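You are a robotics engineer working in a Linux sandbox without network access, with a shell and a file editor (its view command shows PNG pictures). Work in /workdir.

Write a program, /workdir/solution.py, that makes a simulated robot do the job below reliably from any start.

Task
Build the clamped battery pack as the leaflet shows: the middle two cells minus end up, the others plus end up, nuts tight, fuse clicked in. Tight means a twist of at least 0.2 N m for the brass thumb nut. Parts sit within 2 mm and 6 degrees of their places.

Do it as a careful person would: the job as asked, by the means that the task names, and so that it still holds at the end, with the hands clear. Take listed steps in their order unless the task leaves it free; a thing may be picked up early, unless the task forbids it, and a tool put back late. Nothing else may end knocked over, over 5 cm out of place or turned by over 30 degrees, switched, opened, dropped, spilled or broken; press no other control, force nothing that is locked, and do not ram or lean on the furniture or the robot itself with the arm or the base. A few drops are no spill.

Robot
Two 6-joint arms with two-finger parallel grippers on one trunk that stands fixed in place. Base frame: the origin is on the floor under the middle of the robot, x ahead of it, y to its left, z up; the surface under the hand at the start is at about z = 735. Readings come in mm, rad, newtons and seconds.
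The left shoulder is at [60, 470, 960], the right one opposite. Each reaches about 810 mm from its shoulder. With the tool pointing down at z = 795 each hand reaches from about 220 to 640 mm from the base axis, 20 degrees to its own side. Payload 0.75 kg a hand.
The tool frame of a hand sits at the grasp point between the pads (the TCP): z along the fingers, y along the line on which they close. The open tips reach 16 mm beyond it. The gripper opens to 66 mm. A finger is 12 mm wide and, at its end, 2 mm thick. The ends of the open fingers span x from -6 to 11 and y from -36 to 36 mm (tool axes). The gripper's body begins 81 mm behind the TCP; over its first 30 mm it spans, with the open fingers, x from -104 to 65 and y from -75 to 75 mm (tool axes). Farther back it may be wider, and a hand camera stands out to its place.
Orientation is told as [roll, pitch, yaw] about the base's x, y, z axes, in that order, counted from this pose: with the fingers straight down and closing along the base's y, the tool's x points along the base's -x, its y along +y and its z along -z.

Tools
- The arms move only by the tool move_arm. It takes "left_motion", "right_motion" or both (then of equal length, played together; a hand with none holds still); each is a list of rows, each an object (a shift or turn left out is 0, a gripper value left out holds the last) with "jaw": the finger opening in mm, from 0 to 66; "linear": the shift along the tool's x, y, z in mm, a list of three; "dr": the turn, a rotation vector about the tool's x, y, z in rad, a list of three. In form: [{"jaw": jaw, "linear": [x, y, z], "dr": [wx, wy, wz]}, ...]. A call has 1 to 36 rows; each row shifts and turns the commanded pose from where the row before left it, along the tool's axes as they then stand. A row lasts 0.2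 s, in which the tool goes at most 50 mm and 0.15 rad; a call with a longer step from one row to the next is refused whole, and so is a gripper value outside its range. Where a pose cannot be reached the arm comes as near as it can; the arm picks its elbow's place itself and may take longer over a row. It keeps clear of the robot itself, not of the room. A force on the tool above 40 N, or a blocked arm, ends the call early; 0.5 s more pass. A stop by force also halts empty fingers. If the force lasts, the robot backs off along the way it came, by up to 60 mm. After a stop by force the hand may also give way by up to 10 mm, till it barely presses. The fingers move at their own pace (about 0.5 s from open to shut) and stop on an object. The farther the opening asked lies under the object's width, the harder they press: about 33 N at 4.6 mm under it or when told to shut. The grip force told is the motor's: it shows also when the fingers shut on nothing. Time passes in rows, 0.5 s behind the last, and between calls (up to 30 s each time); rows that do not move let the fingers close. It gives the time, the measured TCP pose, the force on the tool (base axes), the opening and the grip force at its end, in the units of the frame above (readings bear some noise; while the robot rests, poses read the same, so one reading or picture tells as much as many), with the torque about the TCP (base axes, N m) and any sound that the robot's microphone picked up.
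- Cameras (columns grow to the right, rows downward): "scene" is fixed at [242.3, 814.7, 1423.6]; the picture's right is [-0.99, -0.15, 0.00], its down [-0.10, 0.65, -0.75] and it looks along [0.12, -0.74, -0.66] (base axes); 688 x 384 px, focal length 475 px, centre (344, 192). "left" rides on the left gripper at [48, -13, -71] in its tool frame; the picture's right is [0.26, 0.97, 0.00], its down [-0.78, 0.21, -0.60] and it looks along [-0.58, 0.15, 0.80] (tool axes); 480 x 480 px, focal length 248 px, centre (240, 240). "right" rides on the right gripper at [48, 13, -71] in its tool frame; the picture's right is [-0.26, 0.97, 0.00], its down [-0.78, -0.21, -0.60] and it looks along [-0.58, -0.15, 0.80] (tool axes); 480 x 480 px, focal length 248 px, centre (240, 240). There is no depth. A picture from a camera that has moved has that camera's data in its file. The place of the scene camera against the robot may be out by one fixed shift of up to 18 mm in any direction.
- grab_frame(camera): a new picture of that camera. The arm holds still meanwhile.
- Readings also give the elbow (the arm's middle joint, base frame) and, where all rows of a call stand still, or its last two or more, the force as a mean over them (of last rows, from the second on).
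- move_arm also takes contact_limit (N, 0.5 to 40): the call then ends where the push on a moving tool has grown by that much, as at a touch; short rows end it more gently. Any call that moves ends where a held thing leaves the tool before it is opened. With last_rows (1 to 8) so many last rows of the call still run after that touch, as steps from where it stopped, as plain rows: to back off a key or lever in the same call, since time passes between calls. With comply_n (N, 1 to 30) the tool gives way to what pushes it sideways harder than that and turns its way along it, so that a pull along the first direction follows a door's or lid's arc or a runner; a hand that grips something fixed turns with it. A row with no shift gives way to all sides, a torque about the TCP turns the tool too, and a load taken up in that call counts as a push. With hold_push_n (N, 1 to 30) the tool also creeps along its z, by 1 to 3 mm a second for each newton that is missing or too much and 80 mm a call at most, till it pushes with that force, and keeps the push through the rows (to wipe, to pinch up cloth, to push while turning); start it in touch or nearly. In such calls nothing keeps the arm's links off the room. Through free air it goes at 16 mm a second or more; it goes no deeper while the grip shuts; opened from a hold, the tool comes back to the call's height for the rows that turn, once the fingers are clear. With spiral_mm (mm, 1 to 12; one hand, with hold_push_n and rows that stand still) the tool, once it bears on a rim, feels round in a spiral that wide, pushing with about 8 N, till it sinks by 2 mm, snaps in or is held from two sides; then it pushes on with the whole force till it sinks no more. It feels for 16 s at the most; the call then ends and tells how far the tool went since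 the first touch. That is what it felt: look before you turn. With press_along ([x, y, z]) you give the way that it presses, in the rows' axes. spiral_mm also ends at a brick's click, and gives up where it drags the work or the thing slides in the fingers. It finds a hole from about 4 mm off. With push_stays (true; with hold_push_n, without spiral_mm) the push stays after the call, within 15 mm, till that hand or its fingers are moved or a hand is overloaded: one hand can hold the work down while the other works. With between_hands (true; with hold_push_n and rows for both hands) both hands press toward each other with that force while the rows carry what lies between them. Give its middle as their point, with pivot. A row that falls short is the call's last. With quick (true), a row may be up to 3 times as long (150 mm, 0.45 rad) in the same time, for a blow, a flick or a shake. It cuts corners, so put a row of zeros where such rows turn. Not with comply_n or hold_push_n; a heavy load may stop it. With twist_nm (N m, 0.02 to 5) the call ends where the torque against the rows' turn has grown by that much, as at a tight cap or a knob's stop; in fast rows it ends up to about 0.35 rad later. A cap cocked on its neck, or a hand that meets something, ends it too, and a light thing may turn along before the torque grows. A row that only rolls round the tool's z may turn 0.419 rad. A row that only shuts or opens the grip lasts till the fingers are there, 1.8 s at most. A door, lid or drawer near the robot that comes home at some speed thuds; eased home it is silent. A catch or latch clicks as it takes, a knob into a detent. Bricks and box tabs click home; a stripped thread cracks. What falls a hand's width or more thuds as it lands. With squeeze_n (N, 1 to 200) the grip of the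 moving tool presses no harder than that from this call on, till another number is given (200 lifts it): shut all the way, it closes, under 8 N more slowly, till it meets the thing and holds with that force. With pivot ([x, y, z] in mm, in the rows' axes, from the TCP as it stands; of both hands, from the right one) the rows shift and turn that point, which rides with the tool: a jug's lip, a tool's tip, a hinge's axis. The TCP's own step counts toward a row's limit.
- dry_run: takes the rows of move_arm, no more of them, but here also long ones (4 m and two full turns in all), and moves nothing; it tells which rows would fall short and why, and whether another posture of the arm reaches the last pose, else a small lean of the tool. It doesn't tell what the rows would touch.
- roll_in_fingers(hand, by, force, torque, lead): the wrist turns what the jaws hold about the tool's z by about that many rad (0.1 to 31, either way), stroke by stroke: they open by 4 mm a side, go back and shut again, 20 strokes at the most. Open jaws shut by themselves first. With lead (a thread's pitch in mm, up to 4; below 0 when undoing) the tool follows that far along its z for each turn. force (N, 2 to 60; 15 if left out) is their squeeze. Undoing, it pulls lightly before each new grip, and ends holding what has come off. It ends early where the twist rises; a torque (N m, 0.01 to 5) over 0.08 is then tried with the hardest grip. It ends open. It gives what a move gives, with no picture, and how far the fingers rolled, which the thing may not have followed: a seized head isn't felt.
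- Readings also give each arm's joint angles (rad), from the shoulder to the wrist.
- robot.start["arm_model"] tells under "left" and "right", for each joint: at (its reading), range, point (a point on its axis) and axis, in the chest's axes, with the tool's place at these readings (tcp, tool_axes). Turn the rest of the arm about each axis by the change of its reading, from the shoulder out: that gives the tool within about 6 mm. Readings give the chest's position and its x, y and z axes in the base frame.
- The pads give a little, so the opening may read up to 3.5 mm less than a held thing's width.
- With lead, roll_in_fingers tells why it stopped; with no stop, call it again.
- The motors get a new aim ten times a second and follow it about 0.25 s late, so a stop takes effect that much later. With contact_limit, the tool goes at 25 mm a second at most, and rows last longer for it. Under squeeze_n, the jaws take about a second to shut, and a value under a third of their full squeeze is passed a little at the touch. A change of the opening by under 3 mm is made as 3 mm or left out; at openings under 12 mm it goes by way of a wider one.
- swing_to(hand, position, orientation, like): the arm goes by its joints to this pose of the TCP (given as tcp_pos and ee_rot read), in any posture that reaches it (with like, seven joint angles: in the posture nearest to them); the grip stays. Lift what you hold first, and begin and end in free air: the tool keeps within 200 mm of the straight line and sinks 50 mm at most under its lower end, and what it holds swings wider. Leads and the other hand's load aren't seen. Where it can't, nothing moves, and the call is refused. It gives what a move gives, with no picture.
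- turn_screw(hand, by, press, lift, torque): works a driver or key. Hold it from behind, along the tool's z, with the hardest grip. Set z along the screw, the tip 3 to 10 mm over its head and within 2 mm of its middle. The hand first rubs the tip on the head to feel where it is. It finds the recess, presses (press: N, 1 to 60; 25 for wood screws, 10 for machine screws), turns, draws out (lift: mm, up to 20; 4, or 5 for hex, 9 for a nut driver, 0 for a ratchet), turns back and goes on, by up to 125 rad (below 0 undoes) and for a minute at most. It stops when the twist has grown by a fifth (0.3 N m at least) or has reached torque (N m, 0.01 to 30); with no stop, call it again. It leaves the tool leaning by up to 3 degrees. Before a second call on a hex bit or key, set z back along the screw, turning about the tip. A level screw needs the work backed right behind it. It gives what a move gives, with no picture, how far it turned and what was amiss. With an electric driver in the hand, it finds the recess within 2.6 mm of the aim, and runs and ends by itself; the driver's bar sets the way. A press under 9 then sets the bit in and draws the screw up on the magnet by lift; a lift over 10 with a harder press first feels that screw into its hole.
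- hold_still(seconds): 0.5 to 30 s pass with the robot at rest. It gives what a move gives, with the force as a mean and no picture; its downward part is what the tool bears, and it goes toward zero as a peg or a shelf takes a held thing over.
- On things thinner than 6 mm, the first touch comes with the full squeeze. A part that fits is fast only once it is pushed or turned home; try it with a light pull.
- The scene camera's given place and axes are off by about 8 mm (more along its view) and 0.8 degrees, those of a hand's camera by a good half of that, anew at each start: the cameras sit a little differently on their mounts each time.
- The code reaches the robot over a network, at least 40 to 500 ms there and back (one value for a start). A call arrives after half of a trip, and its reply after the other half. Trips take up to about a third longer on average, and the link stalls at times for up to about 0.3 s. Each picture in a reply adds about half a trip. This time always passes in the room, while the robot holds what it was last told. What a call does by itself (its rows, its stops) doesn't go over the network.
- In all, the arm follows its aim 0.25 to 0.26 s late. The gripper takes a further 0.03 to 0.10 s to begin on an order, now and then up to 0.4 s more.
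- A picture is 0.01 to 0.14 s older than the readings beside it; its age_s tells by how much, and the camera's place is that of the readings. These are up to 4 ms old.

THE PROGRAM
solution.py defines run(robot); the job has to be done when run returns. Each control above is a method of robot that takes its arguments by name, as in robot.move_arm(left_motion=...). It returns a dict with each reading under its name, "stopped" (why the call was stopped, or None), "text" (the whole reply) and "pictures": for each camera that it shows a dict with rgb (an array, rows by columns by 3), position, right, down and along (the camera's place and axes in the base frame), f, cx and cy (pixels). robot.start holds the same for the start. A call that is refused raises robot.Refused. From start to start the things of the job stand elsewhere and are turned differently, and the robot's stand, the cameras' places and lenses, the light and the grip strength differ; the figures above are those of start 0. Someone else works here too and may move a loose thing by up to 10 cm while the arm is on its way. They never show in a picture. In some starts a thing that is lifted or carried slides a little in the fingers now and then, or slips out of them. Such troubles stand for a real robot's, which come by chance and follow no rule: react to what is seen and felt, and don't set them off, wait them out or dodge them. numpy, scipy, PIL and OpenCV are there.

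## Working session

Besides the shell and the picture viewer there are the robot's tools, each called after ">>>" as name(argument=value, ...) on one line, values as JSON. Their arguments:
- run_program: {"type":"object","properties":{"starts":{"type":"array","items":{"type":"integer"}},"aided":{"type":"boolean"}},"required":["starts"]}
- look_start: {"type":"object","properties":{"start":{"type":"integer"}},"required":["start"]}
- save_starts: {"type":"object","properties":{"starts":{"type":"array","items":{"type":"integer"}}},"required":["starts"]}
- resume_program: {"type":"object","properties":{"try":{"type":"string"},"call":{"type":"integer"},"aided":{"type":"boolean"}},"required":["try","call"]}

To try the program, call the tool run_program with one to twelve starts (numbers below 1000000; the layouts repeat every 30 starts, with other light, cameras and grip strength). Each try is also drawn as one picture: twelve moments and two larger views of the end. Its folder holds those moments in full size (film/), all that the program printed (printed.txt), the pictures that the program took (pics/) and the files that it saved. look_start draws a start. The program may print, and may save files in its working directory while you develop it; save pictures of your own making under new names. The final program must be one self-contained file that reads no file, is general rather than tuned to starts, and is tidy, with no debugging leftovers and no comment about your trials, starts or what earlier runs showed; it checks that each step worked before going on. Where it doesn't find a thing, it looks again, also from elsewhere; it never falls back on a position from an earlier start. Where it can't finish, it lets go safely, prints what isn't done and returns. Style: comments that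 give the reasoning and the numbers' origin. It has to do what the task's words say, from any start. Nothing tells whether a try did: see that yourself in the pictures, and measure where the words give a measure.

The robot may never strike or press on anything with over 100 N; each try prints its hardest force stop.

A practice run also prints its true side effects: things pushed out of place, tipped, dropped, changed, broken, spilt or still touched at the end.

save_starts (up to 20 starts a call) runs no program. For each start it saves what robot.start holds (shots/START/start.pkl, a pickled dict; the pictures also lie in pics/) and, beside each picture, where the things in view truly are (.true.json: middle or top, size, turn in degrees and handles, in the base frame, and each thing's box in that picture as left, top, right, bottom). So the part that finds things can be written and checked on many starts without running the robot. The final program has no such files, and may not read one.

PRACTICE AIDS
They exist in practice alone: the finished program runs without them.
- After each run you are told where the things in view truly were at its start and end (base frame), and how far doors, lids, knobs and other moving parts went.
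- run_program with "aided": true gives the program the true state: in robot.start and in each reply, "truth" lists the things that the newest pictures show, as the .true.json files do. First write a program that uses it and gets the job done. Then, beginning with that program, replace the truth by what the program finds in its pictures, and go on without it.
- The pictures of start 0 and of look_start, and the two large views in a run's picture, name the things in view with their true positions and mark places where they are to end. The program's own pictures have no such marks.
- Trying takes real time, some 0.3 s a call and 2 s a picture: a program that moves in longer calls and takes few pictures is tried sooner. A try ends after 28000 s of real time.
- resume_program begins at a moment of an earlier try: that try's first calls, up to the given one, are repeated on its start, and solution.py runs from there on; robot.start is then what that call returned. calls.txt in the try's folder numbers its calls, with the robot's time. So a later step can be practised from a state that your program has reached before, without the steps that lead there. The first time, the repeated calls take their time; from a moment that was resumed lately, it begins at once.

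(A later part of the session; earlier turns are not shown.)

>>> run_program(starts=[195,196,197,198,199,200,201,202,203,204])

```text
start 195: the program ran to its end; ended at 1534 s after 882 calls; force stops 0; side effects: none; picture: runs/048_start195/film.png
truly, at the start (base frame, mm): pack base middle [462.0, 99.0, 786.0], turned -179.0 degrees; narrow copper plate middle [294.0, 395.0, 749.0], turned -83.0 degrees; wide copper plate middle [300.0, 346.0, 749.0], turned -83.0 degrees; wide copper plate middle [308.0, 278.0, 749.0], turned -83.0 degrees; narrow copper plate middle [314.0, 224.0, 749.0], turned -83.0 degrees; lower cell frame middle [284.0, 83.0, 741.0], turned 90.0 degrees; pack cell middle [360.0, -25.0, 771.0], turned -102.0 degrees; pack cell middle [393.0, -75.0, 771.0], turned -102.0 degrees; pack cell middle [343.0, -107.0, 771.0], turned -102.0 degrees; pack cell middle [401.0, -34.0, 771.0], turned -102.0 degrees; pack cell middle [351.0, -66.0, 771.0], turned -102.0 degrees; pack cell middle [384.0, -116.0, 771.0], turned -102.0 degrees; spacer sleeve middle [282.0, -87.0, 758.0], turned -180.0 degrees; spacer sleeve middle [371.0, 213.0, 758.0], turned 161.0 degrees; upper cell frame middle [465.0, 305.0, 740.0], turned -127.0 degrees; terminal plate middle [580.0, 137.0, 744.0], turned -102.0 degrees
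truly, at the end (base frame, mm): pack base middle [286.0, 31.0, 786.0], turned 87.0 degrees; lower cell frame middle [287.0, 31.0, 755.0], turned -94.0 degrees; pack cell middle [276.0, 55.0, 781.0], turned -111.0 degrees; pack cell middle [274.0, 31.0, 781.0], turned 5.0 degrees; pack cell middle [273.0, 8.0, 781.0], turned -116.0 degrees; spacer sleeve middle [289.0, 80.0, 784.0], turned 154.0 degrees; spacer sleeve middle [283.0, -19.0, 784.0], turned 110.0 degrees; upper cell frame middle [286.0, 31.0, 811.0], turned 87.0 degrees; terminal plate middle [286.0, 31.0, 827.0], turned 87.0 degrees; brass thumb nut middle [283.0, -19.0, 833.0], turned 56.0 degrees; brass thumb nut middle [289.0, 81.0, 832.0], turned 82.0 degrees; yellow fuse middle [285.0, 31.0, 843.0], turned -94.0 degrees; plate rest middle [304.0, 306.0, 741.0], turned 7.0 degrees; cell block middle [372.0, -70.0, 746.0], turned -102.0 degrees; swab tube middle [365.0, 475.0, 773.0], turned -90.0 degrees; colour filter middle [297.0, 510.0, 751.0], turned -90.0 degrees
The pack is built, its nuts are tight and the fuse is in.

start 196: the program ran to its end; ended at 1066 s after 460 calls; force stops 0; side effects: none; picture: runs/048_start196/film.png
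truly, at the start (base frame, mm): pack base middle [402.0, 87.0, 786.0], turned -162.0 degrees; narrow copper plate middle [339.0, 389.0, 749.0], turned -88.0 degrees; wide copper plate middle [340.0, 339.0, 749.0], turned -88.0 degrees; wide copper plate middle [342.0, 271.0, 749.0], turned -88.0 degrees; narrow copper plate middle [344.0, 217.0, 749.0], turned -88.0 degrees; lower cell frame middle [429.0, 259.0, 741.0], turned -87.0 degrees; pack cell middle [338.0, -69.0, 771.0], turned -95.0 degrees; pack cell middle [376.0, -115.0, 771.0], turned -95.0 degrees; pack cell middle [330.0, -153.0, 771.0], turned -95.0 degrees; pack cell middle [379.0, -73.0, 771.0], turned -95.0 degrees; pack cell middle [334.0, -111.0, 771.0], turned -95.0 degrees; pack cell middle [372.0, -156.0, 771.0], turned -95.0 degrees; spacer sleeve middle [297.0, -10.0, 758.0], turned 126.0 degrees; spacer sleeve middle [485.0, -95.0, 758.0], turned 84.0 degrees; upper cell frame middle [545.0, 297.0, 740.0], turned -104.0 degrees; terminal plate middle [557.0, 95.0, 744.0], turned -97.0 degrees
truly, at the end (base frame, mm): pack base middle [322.0, 102.0, 786.0], turned -90.0 degrees; narrow copper plate middle [339.0, 389.0, 749.0], turned -88.0 degrees; wide copper plate middle [340.0, 339.0, 749.0], turned -88.0 degrees; wide copper plate middle [322.0, 90.0, 747.0], turned -90.0 degrees; lower cell frame middle [322.0, 102.0, 755.0], turned -90.0 degrees; pack cell middle [338.0, -68.0, 771.0], turned -95.0 degrees; pack cell middle [335.0, 126.0, 781.0], turned -73.0 degrees; pack cell middle [335.0, 102.0, 781.0], turned 173.0 degrees; pack cell middle [310.0, 102.0, 781.0], turned -141.0 degrees; pack cell middle [311.0, 126.0, 781.0], turned -135.0 degrees; pack cell middle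 [310.0, 78.0, 781.0], turned 96.0 degrees; spacer sleeve middle [297.0, -10.0, 758.0], turned 126.0 degrees; spacer sleeve middle [485.0, -95.0, 758.0], turned 84.0 degrees; upper cell frame middle [545.0, 297.0, 740.0], turned -104.0 degrees; terminal plate middle [557.0, 95.0, 744.0], turned -97.0 degrees; brass thumb nut middle [502.0, -21.0, 742.0], turned -63.0 degrees
Trouble: no hand can take the cell.
Trouble: no hand can take the cell.
Trouble: no hand can take the cell.
Trouble: no hand can take the cell.
Trouble: no hand can take the cell.
Trouble: no hand can take the cell.
Trouble: no hand can take the cell.
Trouble: no hand can take the cell.
Trouble: no hand can take the cell.
Trouble: no hand can take the cell.
Trouble: no hand can take the cell.
Trouble: no hand can take the cell.
Trouble: no hand can take the cell.
Trouble: no hand can take the cell.
Trouble: no hand can take the cell.
Trouble: no hand can take the cell.
Trouble: no hand can take the cell.
Trouble: no hand can take the cell.
Trouble: no hand can take the cell.
Trouble: no hand can take the cell.
Stopped: the cell could not be built in.
Not done: cell, plus end up; sleeve; sleeve; upper frame; wide plate into the upper frame; narrow plate into the upper frame; terminal plate; nut; nut; fuse; making sure of tight nuts

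start 197: the program ran to its end; ended at 1452 s after 841 calls; force stops 0; side effects: none; picture: runs/048_start197/film.png
truly, at the start (base frame, mm): pack base middle [445.0, 100.0, 786.0], turned -90.0 degrees; narrow copper plate middle [302.0, 332.0, 749.0], turned -94.0 degrees; wide copper plate middle [299.0, 282.0, 749.0], turned -94.0 degrees; wide copper plate middle [293.0, 214.0, 749.0], turned -94.0 degrees; narrow copper plate middle [289.0, 160.0, 749.0], turned -94.0 degrees; lower cell frame middle [412.0, 343.0, 741.0], turned -98.0 degrees; pack cell middle [327.0, 30.0, 771.0], turned -101.0 degrees; pack cell middle [360.0, -19.0, 771.0], turned -101.0 degrees; pack cell middle [311.0, -53.0, 771.0], turned -101.0 degrees; pack cell middle [368.0, 22.0, 771.0], turned -101.0 degrees; pack cell middle [319.0, -12.0, 771.0], turned -101.0 degrees; pack cell middle [352.0, -61.0, 771.0], turned -101.0 degrees; spacer sleeve middle [314.0, 105.0, 758.0], turned -3.0 degrees; spacer sleeve middle [368.0, 180.0, 758.0], turned 156.0 degrees; upper cell frame middle [536.0, 290.0, 740.0], turned -64.0 degrees; terminal plate middle [554.0, 136.0, 744.0], turned 100.0 degrees
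truly, at the end (base frame, mm): pack base middle [444.0, 71.0, 786.0], turned 90.0 degrees; lower cell frame middle [444.0, 71.0, 755.0], turned -89.0 degrees; pack cell middle [431.0, 94.0, 781.0], turned 122.0 degrees; pack cell middle [431.0, 71.0, 781.0], turned 169.0 degrees; pack cell middle [432.0, 46.0, 781.0], turned 92.0 degrees; upper cell frame middle [443.0, 71.0, 811.0], turned 91.0 degrees; terminal plate middle [443.0, 71.0, 827.0], turned 90.0 degrees; brass thumb nut middle [443.0, 121.0, 833.0], turned 2.0 degrees; yellow fuse middle [443.0, 71.0, 843.0], turned 90.0 degrees; cell block middle [340.0, -16.0, 746.0], turned -101.0 degrees; fuse stand middle [505.0, -155.0, 742.0], turned -90.0 degrees; swab tube middle [365.0, 475.0, 773.0], turned -90.0 degrees; plate rest middle [296.0, 242.0, 741.0], turned -4.0 degrees; lens spray middle [365.0, 540.0, 779.0], turned -90.0 degrees; colour filter middle [297.0, 510.0, 751.0], turned -90.0 degrees; copper penlight middle [535.0, -290.0, 745.0], turned -87.0 degrees
The pack is built, its nuts are tight and the fuse is in.

start 198: the program ran to its end; ended at 1719 s after 940 calls; force stops 0; side effects: none; picture: runs/048_start198/film.png
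truly, at the start (base frame, mm): pack base middle [331.0, 78.0, 786.0], turned -16.0 degrees; narrow copper plate middle [283.0, 391.0, 749.0], turned -76.0 degrees; wide copper plate middle [295.0, 342.0, 749.0], turned -76.0 degrees; wide copper plate middle [311.0, 276.0, 749.0], turned -76.0 degrees; narrow copper plate middle [324.0, 224.0, 749.0], turned -76.0 degrees; lower cell frame middle [588.0, 251.0, 741.0], turned 94.0 degrees; pack cell middle [319.0, -62.0, 771.0], turned -94.0 degrees; pack cell middle [358.0, -107.0, 771.0], turned -94.0 degrees; pack cell middle [313.0, -146.0, 771.0], turned -94.0 degrees; pack cell middle [361.0, -65.0, 771.0], turned -94.0 degrees; pack cell middle [316.0, -104.0, 771.0], turned -94.0 degrees; pack cell middle [355.0, -149.0, 771.0], turned -94.0 degrees; spacer sleeve middle [263.0, 0.0, 758.0], turned 101.0 degrees; spacer sleeve middle [360.0, 155.0, 758.0], turned 32.0 degrees; upper cell frame middle [476.0, 280.0, 740.0], turned -119.0 degrees; terminal plate middle [497.0, 101.0, 744.0], turned 146.0 degrees
truly, at the end (base frame, mm): pack base middle [322.0, 71.0, 786.0], turned -111.0 degrees; lower cell frame middle [321.0, 70.0, 755.0], turned -110.0 degrees; pack cell middle [319.0, 97.0, 781.0], turned -166.0 degrees; pack cell middle [302.0, 51.0, 781.0], turned -79.0 degrees; pack cell middle [310.0, 74.0, 781.0], turned -93.0 degrees; spacer sleeve middle [304.0, 24.0, 784.0], turned 125.0 degrees; spacer sleeve middle [340.0, 117.0, 784.0], turned 53.0 degrees; upper cell frame middle [322.0, 70.0, 811.0], turned -111.0 degrees; terminal plate middle [322.0, 71.0, 827.0], turned -111.0 degrees; brass thumb nut middle [304.0, 24.0, 833.0], turned -99.0 degrees; brass thumb nut middle [339.0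, 117.0, 833.0], turned 119.0 degrees; yellow fuse middle [322.0, 70.0, 843.0], turned 70.0 degrees; cell block middle [337.0, -105.0, 746.0], turned -94.0 degrees; fuse stand middle [453.0, -108.0, 742.0], turned -104.0 degrees; plate rest middle [305.0, 303.0, 741.0], turned 14.0 degrees; copper penlight middle [535.0, -290.0, 745.0], turned -87.0 degrees
Trouble: the right arm stopped in row 5 (right hand): the held thing left the tool; the commanded pose is now the measured one.
The pack is built, its nuts are tight and the fuse is in.

start 199: the program ran to its end; ended at 2174 s after 1005 calls; force stops 0; side effects: none; picture: runs/048_start199/film.png
truly, at the start (base frame, mm): pack base middle [481.0, -109.0, 786.0], turned 86.0 degrees; narrow copper plate middle [331.0, 284.0, 749.0], turned -87.0 degrees; wide copper plate middle [333.0, 234.0, 749.0], turned -87.0 degrees; wide copper plate middle [336.0, 166.0, 749.0], turned -87.0 degrees; narrow copper plate middle [338.0, 112.0, 749.0], turned -87.0 degrees; lower cell frame middle [356.0, -8.0, 741.0], turned 49.0 degrees; pack cell middle [326.0, -162.0, 771.0], turned -97.0 degrees; pack cell middle [363.0, -209.0, 771.0], turned -97.0 degrees; pack cell middle [316.0, -246.0, 771.0], turned -97.0 degrees; pack cell middle [368.0, -167.0, 771.0], turned -97.0 degrees; pack cell middle [321.0, -204.0, 771.0], turned -97.0 degrees; pack cell middle [358.0, -251.0, 771.0], turned -97.0 degrees; spacer sleeve middle [551.0, 186.0, 758.0], turned -53.0 degrees; spacer sleeve middle [420.0, -100.0, 758.0], turned 21.0 degrees; upper cell frame middle [449.0, 255.0, 740.0], turned -126.0 degrees; terminal plate middle [599.0, 52.0, 744.0], turned -3.0 degrees
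truly, at the end (base frame, mm): pack base middle [334.0, -46.0, 786.0], turned -100.0 degrees; lower cell frame middle [334.0, -46.0, 755.0], turned -100.0 degrees; spacer sleeve middle [325.0, -95.0, 784.0], turned -117.0 degrees; upper cell frame middle [334.0, -46.0, 811.0], turned -100.0 degrees; terminal plate middle [334.0, -47.0, 827.0], turned -100.0 degrees; brass thumb nut middle [342.0, 3.0, 833.0], turned -3.0 degrees; brass thumb nut middle [325.0, -96.0, 832.0], turned 59.0 degrees; yellow fuse middle [335.0, -47.0, 843.0], turned -101.0 degrees; cell block middle [342.0, -207.0, 746.0], turned -97.0 degrees; plate rest middle [335.0, 194.0, 741.0], turned 3.0 degrees; fuse stand middle [505.0, -255.0, 742.0], turned -90.0 degrees; copper penlight middle [535.0, -390.0, 745.0], turned -87.0 degrees; swab tube middle [365.0, 375.0, 773.0], turned -90.0 degrees; blue shipping box left front ear middle [354.0, -489.0, 736.0], turned to -0.0 degrees (shut 90.0, open 0.0); blue shipping box left side middle [441.0, -489.0, 736.0], turned to 0.0 degrees (shut 90.0, open 0.0); blue shipping box left back ear middle [527.0, -489.0, 736.0], turned to 0.0 degrees (shut 90.0, open 0.0)
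truly, parts that move: blue shipping box left front ear turns from 90 (shut) to 0 (open) degrees: -0 at the start, -0 to -0 on the way, -0 at the end; blue shipping box left side turns from 90 (shut) to 0 (open) degrees: 0 at the start, 0 to 0 on the way, 0 at the end; blue shipping box left back ear turns from 90 (shut) to 0 (open) degrees: 0 at the start, 0 to 0 on the way, 0 at the end
Trouble: the left arm stopped in row 5 (left hand): the held thing left the tool; the commanded pose is now the measured one.
Trouble: the left arm stopped in row 4 (left hand): the held thing left the tool; the commanded pose is now the measured one.
The pack is built, its nuts are tight and the fuse is in.

start 200: the program ran to its end; ended at 2212 s after 1202 calls; force stops 0; side effects: none; picture: runs/048_start200/film.png
truly, at the start (base frame, mm): pack base middle [381.0, 89.0, 786.0], turned 153.0 degrees; narrow copper plate middle [374.0, 371.0, 749.0], turned -104.0 degrees; wide copper plate middle [362.0, 323.0, 749.0], turned -104.0 degrees; wide copper plate middle [346.0, 256.0, 749.0], turned -104.0 degrees; narrow copper plate middle [333.0, 204.0, 749.0], turned -104.0 degrees; lower cell frame middle [476.0, 285.0, 741.0], turned -82.0 degrees; pack cell middle [335.0, -57.0, 771.0], turned -74.0 degrees; pack cell middle [387.0, -86.0, 771.0], turned -74.0 degrees; pack cell middle [358.0, -137.0, 771.0], turned -74.0 degrees; pack cell middle [376.0, -45.0, 771.0], turned -74.0 degrees; pack cell middle [347.0, -97.0, 771.0], turned -74.0 degrees; pack cell middle [399.0, -126.0, 771.0], turned -74.0 degrees; spacer sleeve middle [543.0, 4.0, 758.0], turned 124.0 degrees; spacer sleeve middle [500.0, -101.0, 758.0], turned -101.0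 degrees; upper cell frame middle [606.0, 278.0, 740.0], turned -84.0 degrees; terminal plate middle [580.0, 105.0, 744.0], turned -89.0 degrees
truly, at the end (base frame, mm): pack base middle [340.0, 66.0, 786.0], turned 88.0 degrees; lower cell frame middle [341.0, 66.0, 755.0], turned -92.0 degrees; pack cell middle [329.0, 66.0, 781.0], turned 99.0 degrees; pack cell middle [328.0, 42.0, 781.0], turned 28.0 degrees; pack cell middle [330.0, 90.0, 781.0], turned -76.0 degrees; spacer sleeve middle [338.0, 16.0, 784.0], turned -38.0 degrees; upper cell frame middle [341.0, 65.0, 811.0], turned 88.0 degrees; terminal plate middle [340.0, 67.0, 827.0], turned 88.0 degrees; brass thumb nut middle [339.0, 16.0, 833.0], turned 156.0 degrees; brass thumb nut middle [342.0, 116.0, 832.0], turned -172.0 degrees; yellow fuse middle [340.0, 67.0, 842.0], turned 90.0 degrees; plate rest middle [353.0, 284.0, 741.0], turned -14.0 degrees; swab tube middle [415.0, 425.0, 773.0], turned -90.0 degrees; cell block middle [367.0, -91.0, 746.0], turned -74.0 degrees; lens spray middle [415.0, 490.0, 779.0], turned -90.0 degrees; colour filter middle [347.0, 460.0, 751.0], turned -90.0 degrees
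Trouble: the left arm stopped in row 5 (left hand): the held thing left the tool; the commanded pose is now the measured one.
The pack is built, its nuts are tight and the fuse is in.

start 201: the program ran to its end; ended at 1631 s after 947 calls; force stops 0; side effects: none; picture: runs/048_start201/film.png
truly, at the start (base frame, mm): pack base middle [508.0, 1.0, 786.0], turned 8.0 degrees; narrow copper plate middle [284.0, 277.0, 749.0], turned -84.0 degrees; wide copper plate middle [289.0, 227.0, 749.0], turned -84.0 degrees; wide copper plate middle [295.0, 160.0, 749.0], turned -84.0 degrees; narrow copper plate middle [301.0, 106.0, 749.0], turned -84.0 degrees; lower cell frame middle [410.0, 142.0, 741.0], turned -78.0 degrees; pack cell middle [337.0, -74.0, 771.0], turned -110.0 degrees; pack cell middle [363.0, -127.0, 771.0], turned -110.0 degrees; pack cell middle [309.0, -153.0, 771.0], turned -110.0 degrees; pack cell middle [377.0, -88.0, 771.0], turned -110.0 degrees; pack cell middle [323.0, -113.0, 771.0], turned -110.0 degrees; pack cell middle [348.0, -167.0, 771.0], turned -110.0 degrees; spacer sleeve middle [542.0, -139.0, 758.0], turned 96.0 degrees; spacer sleeve middle [486.0, -97.0, 758.0], turned 143.0 degrees; upper cell frame middle [504.0, 209.0, 740.0], turned -97.0 degrees; terminal plate middle [604.0, 218.0, 744.0], turned -90.0 degrees
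truly, at the end (base frame, mm): pack base middle [389.0, 28.0, 786.0], turned -95.0 degrees; lower cell frame middle [389.0, 27.0, 755.0], turned -95.0 degrees; pack cell middle [379.0, 52.0, 781.0], turned -122.0 degrees; pack cell middle [377.0, 28.0, 781.0], turned -70.0 degrees; pack cell middle [375.0, 4.0, 781.0], turned -51.0 degrees; spacer sleeve middle [385.0, -22.0, 784.0], turned 138.0 degrees; upper cell frame middle [389.0, 27.0, 811.0], turned -95.0 degrees; terminal plate middle [390.0, 27.0, 827.0], turned -95.0 degrees; brass thumb nut middle [385.0, -22.0, 833.0], turned 145.0 degrees; brass thumb nut middle [393.0, 77.0, 833.0], turned 73.0 degrees; yellow fuse middle [390.0, 27.0, 843.0], turned -95.0 degrees; plate rest middle [293.0, 187.0, 741.0], turned 6.0 degrees; cell block middle [343.0, -120.0, 746.0], turned -110.0 degrees; swab tube middle [365.0, 375.0, 773.0], turned -90.0 degrees; colour filter middle [297.0, 410.0, 751.0], turned -90.0 degrees; lens spray middle [365.0, 440.0, 779.0], turned -90.0 degrees
The pack is built, its nuts are tight and the fuse is in.

start 202: the program ran to its end; ended at 1754 s after 807 calls; force stops 0; side effects: none; picture: runs/048_start202/film.png
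truly, at the start (base frame, mm): pack base middle [372.0, 19.0, 786.0], turned -41.0 degrees; narrow copper plate middle [310.0, 319.0, 749.0], turned -97.0 degrees; wide copper plate middle [304.0, 270.0, 749.0], turned -97.0 degrees; wide copper plate middle [296.0, 202.0, 749.0], turned -97.0 degrees; narrow copper plate middle [290.0, 149.0, 749.0], turned -97.0 degrees; lower cell frame middle [403.0, 170.0, 741.0], turned -108.0 degrees; pack cell middle [319.0, -123.0, 771.0], turned -60.0 degrees; pack cell middle [376.0, -139.0, 771.0], turned -60.0 degrees; pack cell middle [360.0, -196.0, 771.0], turned -60.0 degrees; pack cell middle [355.0, -102.0, 771.0], turned -60.0 degrees; pack cell middle [340.0, -159.0, 771.0], turned -60.0 degrees; pack cell middle [397.0, -175.0, 771.0], turned -60.0 degrees; spacer sleeve middle [262.0, -184.0, 758.0], turned 142.0 degrees; spacer sleeve middle [274.0, 17.0, 758.0], turned 11.0 degrees; upper cell frame middle [560.0, 225.0, 740.0], turned -116.0 degrees; terminal plate middle [523.0, -31.0, 744.0], turned -6.0 degrees
truly, at the end (base frame, mm): pack base middle [318.0, 0.0, 786.0], turned -120.0 degrees; narrow copper plate middle [310.0, 319.0, 749.0], turned -97.0 degrees; wide copper plate middle [304.0, 270.0, 749.0], turned -97.0 degrees; lower cell frame middle [318.0, -1.0, 755.0], turned -120.0 degrees; pack cell middle [319.0, 25.0, 781.0], turned -87.0 degrees; pack cell middle [296.0, -16.0, 781.0], turned -90.0 degrees; pack cell middle [328.0, -7.0, 781.0], turned 157.0 degrees; pack cell middle [308.0, 5.0, 781.0], turned -20.0 degrees; pack cell middle [340.0, 14.0, 781.0], turned 0.0 degrees; pack cell middle [317.0, -28.0, 781.0], turned -84.0 degrees; spacer sleeve middle [342.0, 43.0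, 784.0], turned -5.0 degrees; spacer sleeve middle [253.0, 25.0, 743.0], turned 58.0 degrees; upper cell frame middle [560.0, 225.0, 740.0], turned -116.0 degrees; terminal plate middle [523.0, -31.0, 744.0], turned -6.0 degrees; brass thumb nut middle [559.0, -124.0, 742.0], turned -103.0 degrees; brass thumb nut middle [501.0, -144.0, 742.0], turned 146.0 degrees
Trouble: the pack is not where it was.
Trouble: no hand can take the sleeve.
Trouble: no hand can take the sleeve.
Trouble: no hand can take the sleeve.
Trouble: no hand can take the sleeve.
Trouble: no hand can take the sleeve.
Trouble: no hand can take the sleeve.
Trouble: no hand can take the sleeve.
Trouble: no hand can take the sleeve.
Trouble: no hand can take the sleeve.
Trouble: no hand can take the sleeve.
Stopped: the sleeve could not be built in.
Not done: sleeve; upper frame; wide plate into the upper frame; narrow plate into the upper frame; terminal plate; nut; nut; fuse; making sure of tight nuts

start 203: the program ran to its end; ended at 1613 s after 883 calls; force stops 0; side effects: none; picture: runs/048_start203/film.png
truly, at the start (base frame, mm): pack base middle [529.0, 87.0, 786.0], turned 163.0 degrees; narrow copper plate middle [305.0, 403.0, 749.0], turned -81.0 degrees; wide copper plate middle [313.0, 354.0, 749.0], turned -81.0 degrees; wide copper plate middle [324.0, 287.0, 749.0], turned -81.0 degrees; narrow copper plate middle [332.0, 233.0, 749.0], turned -81.0 degrees; lower cell frame middle [336.0, 122.0, 741.0], turned -147.0 degrees; pack cell middle [314.0, -41.0, 771.0], turned -73.0 degrees; pack cell middle [366.0, -69.0, 771.0], turned -73.0 degrees; pack cell middle [338.0, -121.0, 771.0], turned -73.0 degrees; pack cell middle [354.0, -29.0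, 771.0], turned -73.0 degrees; pack cell middle [326.0, -81.0, 771.0], turned -73.0 degrees; pack cell middle [379.0, -109.0, 771.0], turned -73.0 degrees; spacer sleeve middle [440.0, -29.0, 758.0], turned -3.0 degrees; spacer sleeve middle [541.0, -58.0, 758.0], turned 157.0 degrees; upper cell frame middle [475.0, 290.0, 740.0], turned -82.0 degrees; terminal plate middle [598.0, 229.0, 744.0], turned 99.0 degrees
truly, at the end (base frame, mm): pack base middle [297.0, 80.0, 786.0], turned 90.0 degrees; lower cell frame middle [297.0, 79.0, 755.0], turned -90.0 degrees; spacer sleeve middle [296.0, 30.0, 784.0], turned 12.0 degrees; spacer sleeve middle [296.0, 130.0, 784.0], turned 93.0 degrees; upper cell frame middle [297.0, 79.0, 811.0], turned 90.0 degrees; terminal plate middle [296.0, 80.0, 827.0], turned 90.0 degrees; brass thumb nut middle [297.0, 130.0, 832.0], turned 66.0 degrees; brass thumb nut middle [297.0, 30.0, 833.0], turned -57.0 degrees; yellow fuse middle [296.0, 79.0, 843.0], turned -89.0 degrees; cell block middle [346.0, -75.0, 746.0], turned -73.0 degrees; plate rest middle [319.0, 315.0, 741.0], turned 9.0 degrees; fuse stand middle [505.0, -155.0, 742.0], turned -90.0 degrees; swab tube middle [365.0, 475.0, 773.0], turned -90.0 degrees
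The pack is built, its nuts are tight and the fuse is in.

start 204: the program ran to its end; ended at 1968 s after 1060 calls; force stops 0; side effects: none; picture: runs/048_start204/film.png
truly, at the start (base frame, mm): pack base middle [459.0, 80.0, 786.0], turned -79.0 degrees; narrow copper plate middle [313.0, 296.0, 749.0], turned -78.0 degrees; wide copper plate middle [324.0, 247.0, 749.0], turned -78.0 degrees; wide copper plate middle [338.0, 180.0, 749.0], turned -78.0 degrees; narrow copper plate middle [349.0, 127.0, 749.0], turned -78.0 degrees; lower cell frame middle [430.0, 327.0, 741.0], turned -86.0 degrees; pack cell middle [349.0, -61.0, 771.0], turned -98.0 degrees; pack cell middle [385.0, -108.0, 771.0], turned -98.0 degrees; pack cell middle [337.0, -144.0, 771.0], turned -98.0 degrees; pack cell middle [391.0, -67.0, 771.0], turned -98.0 degrees; pack cell middle [343.0, -102.0, 771.0], turned -98.0 degrees; pack cell middle [379.0, -150.0, 771.0], turned -98.0 degrees; spacer sleeve middle [279.0, -21.0, 758.0], turned -69.0 degrees; spacer sleeve middle [371.0, 7.0, 758.0], turned -68.0 degrees; upper cell frame middle [642.0, 225.0, 740.0], turned -111.0 degrees; terminal plate middle [630.0, 83.0, 744.0], turned -145.0 degrees
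truly, at the end (base frame, mm): pack base middle [306.0, 24.0, 786.0], turned 71.0 degrees; lower cell frame middle [307.0, 24.0, 755.0], turned -110.0 degrees; pack cell middle [303.0, 51.0, 781.0], turned -120.0 degrees; pack cell middle [295.0, 28.0, 781.0], turned -7.0 degrees; pack cell middle [287.0, 5.0, 781.0], turned -56.0 degrees; spacer sleeve middle [290.0, -23.0, 784.0], turned -110.0 degrees; spacer sleeve middle [323.0, 70.0, 784.0], turned 31.0 degrees; upper cell frame middle [307.0, 24.0, 811.0], turned 71.0 degrees; terminal plate middle [306.0, 25.0, 827.0], turned 71.0 degrees; brass thumb nut middle [290.0, -23.0, 833.0], turned 63.0 degrees; brass thumb nut middle [323.0, 71.0, 833.0], turned -46.0 degrees; yellow fuse middle [306.0, 25.0, 843.0], turned -110.0 degrees; plate rest middle [332.0, 208.0, 741.0], turned 12.0 degrees; cell block middle [364.0, -105.0, 746.0], turned -98.0 degrees; blue shipping box left front ear middle [354.0, -389.0, 736.0], turned to -0.0 degrees (shut 90.0, open 0.0)
truly, parts that move: blue shipping box left front ear turns from 90 (shut) to 0 (open) degrees: -0 at the start, -0 to -0 on the way, -0 at the end
Trouble: the left arm stopped in row 5 (left hand): the held thing left the tool; the commanded pose is now the measured one.
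Trouble: the left arm stopped in row 7 (left hand): the held thing left the tool; the commanded pose is now the measured one.
Trouble: the upper frame has slipped out of the fingers.
Trouble: the left arm stopped in row 4 (left hand): the held thing left the tool; the commanded pose is now the measured one.
Trouble: the terminal plate sits askew in the fingers.
The pack is built, its nuts are tight and the fuse is in.
```

```bash
cd /workdir; ls runs | tail -12; ls runs/048_start196 | head; tail -50 runs/048_start196/printed.txt
```

```text
047_start189
047_start191
048_start195
048_start196
048_start197
048_start198
048_start199
048_start200
048_start201
048_start202
048_start203
048_start204
calls.txt
film
film.png
pics
printed.txt
solution.py
Trouble: no hand can take the cell.
Trouble: no hand can take the cell.
Trouble: no hand can take the cell.
Trouble: no hand can take the cell.
Trouble: no hand can take the cell.
Trouble: no hand can take the cell.
Trouble: no hand can take the cell.
Trouble: no hand can take the cell.
Trouble: no hand can take the cell.
Trouble: no hand can take the cell.
Trouble: no hand can take the cell.
Trouble: no hand can take the cell.
Trouble: no hand can take the cell.
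Trouble: no hand can take the cell.
Trouble: no hand can take the cell.
Trouble: no hand can take the cell.
Trouble: no hand can take the cell.
Trouble: no hand can take the cell.
Trouble: no hand can take the cell.
Trouble: no hand can take the cell.
Stopped: the cell could not be built in.
Not done: cell, plus end up; sleeve; sleeve; upper frame; wide plate into the upper frame; narrow plate into the upper frame; terminal plate; nut; nut; fuse; making sure of tight nuts
```

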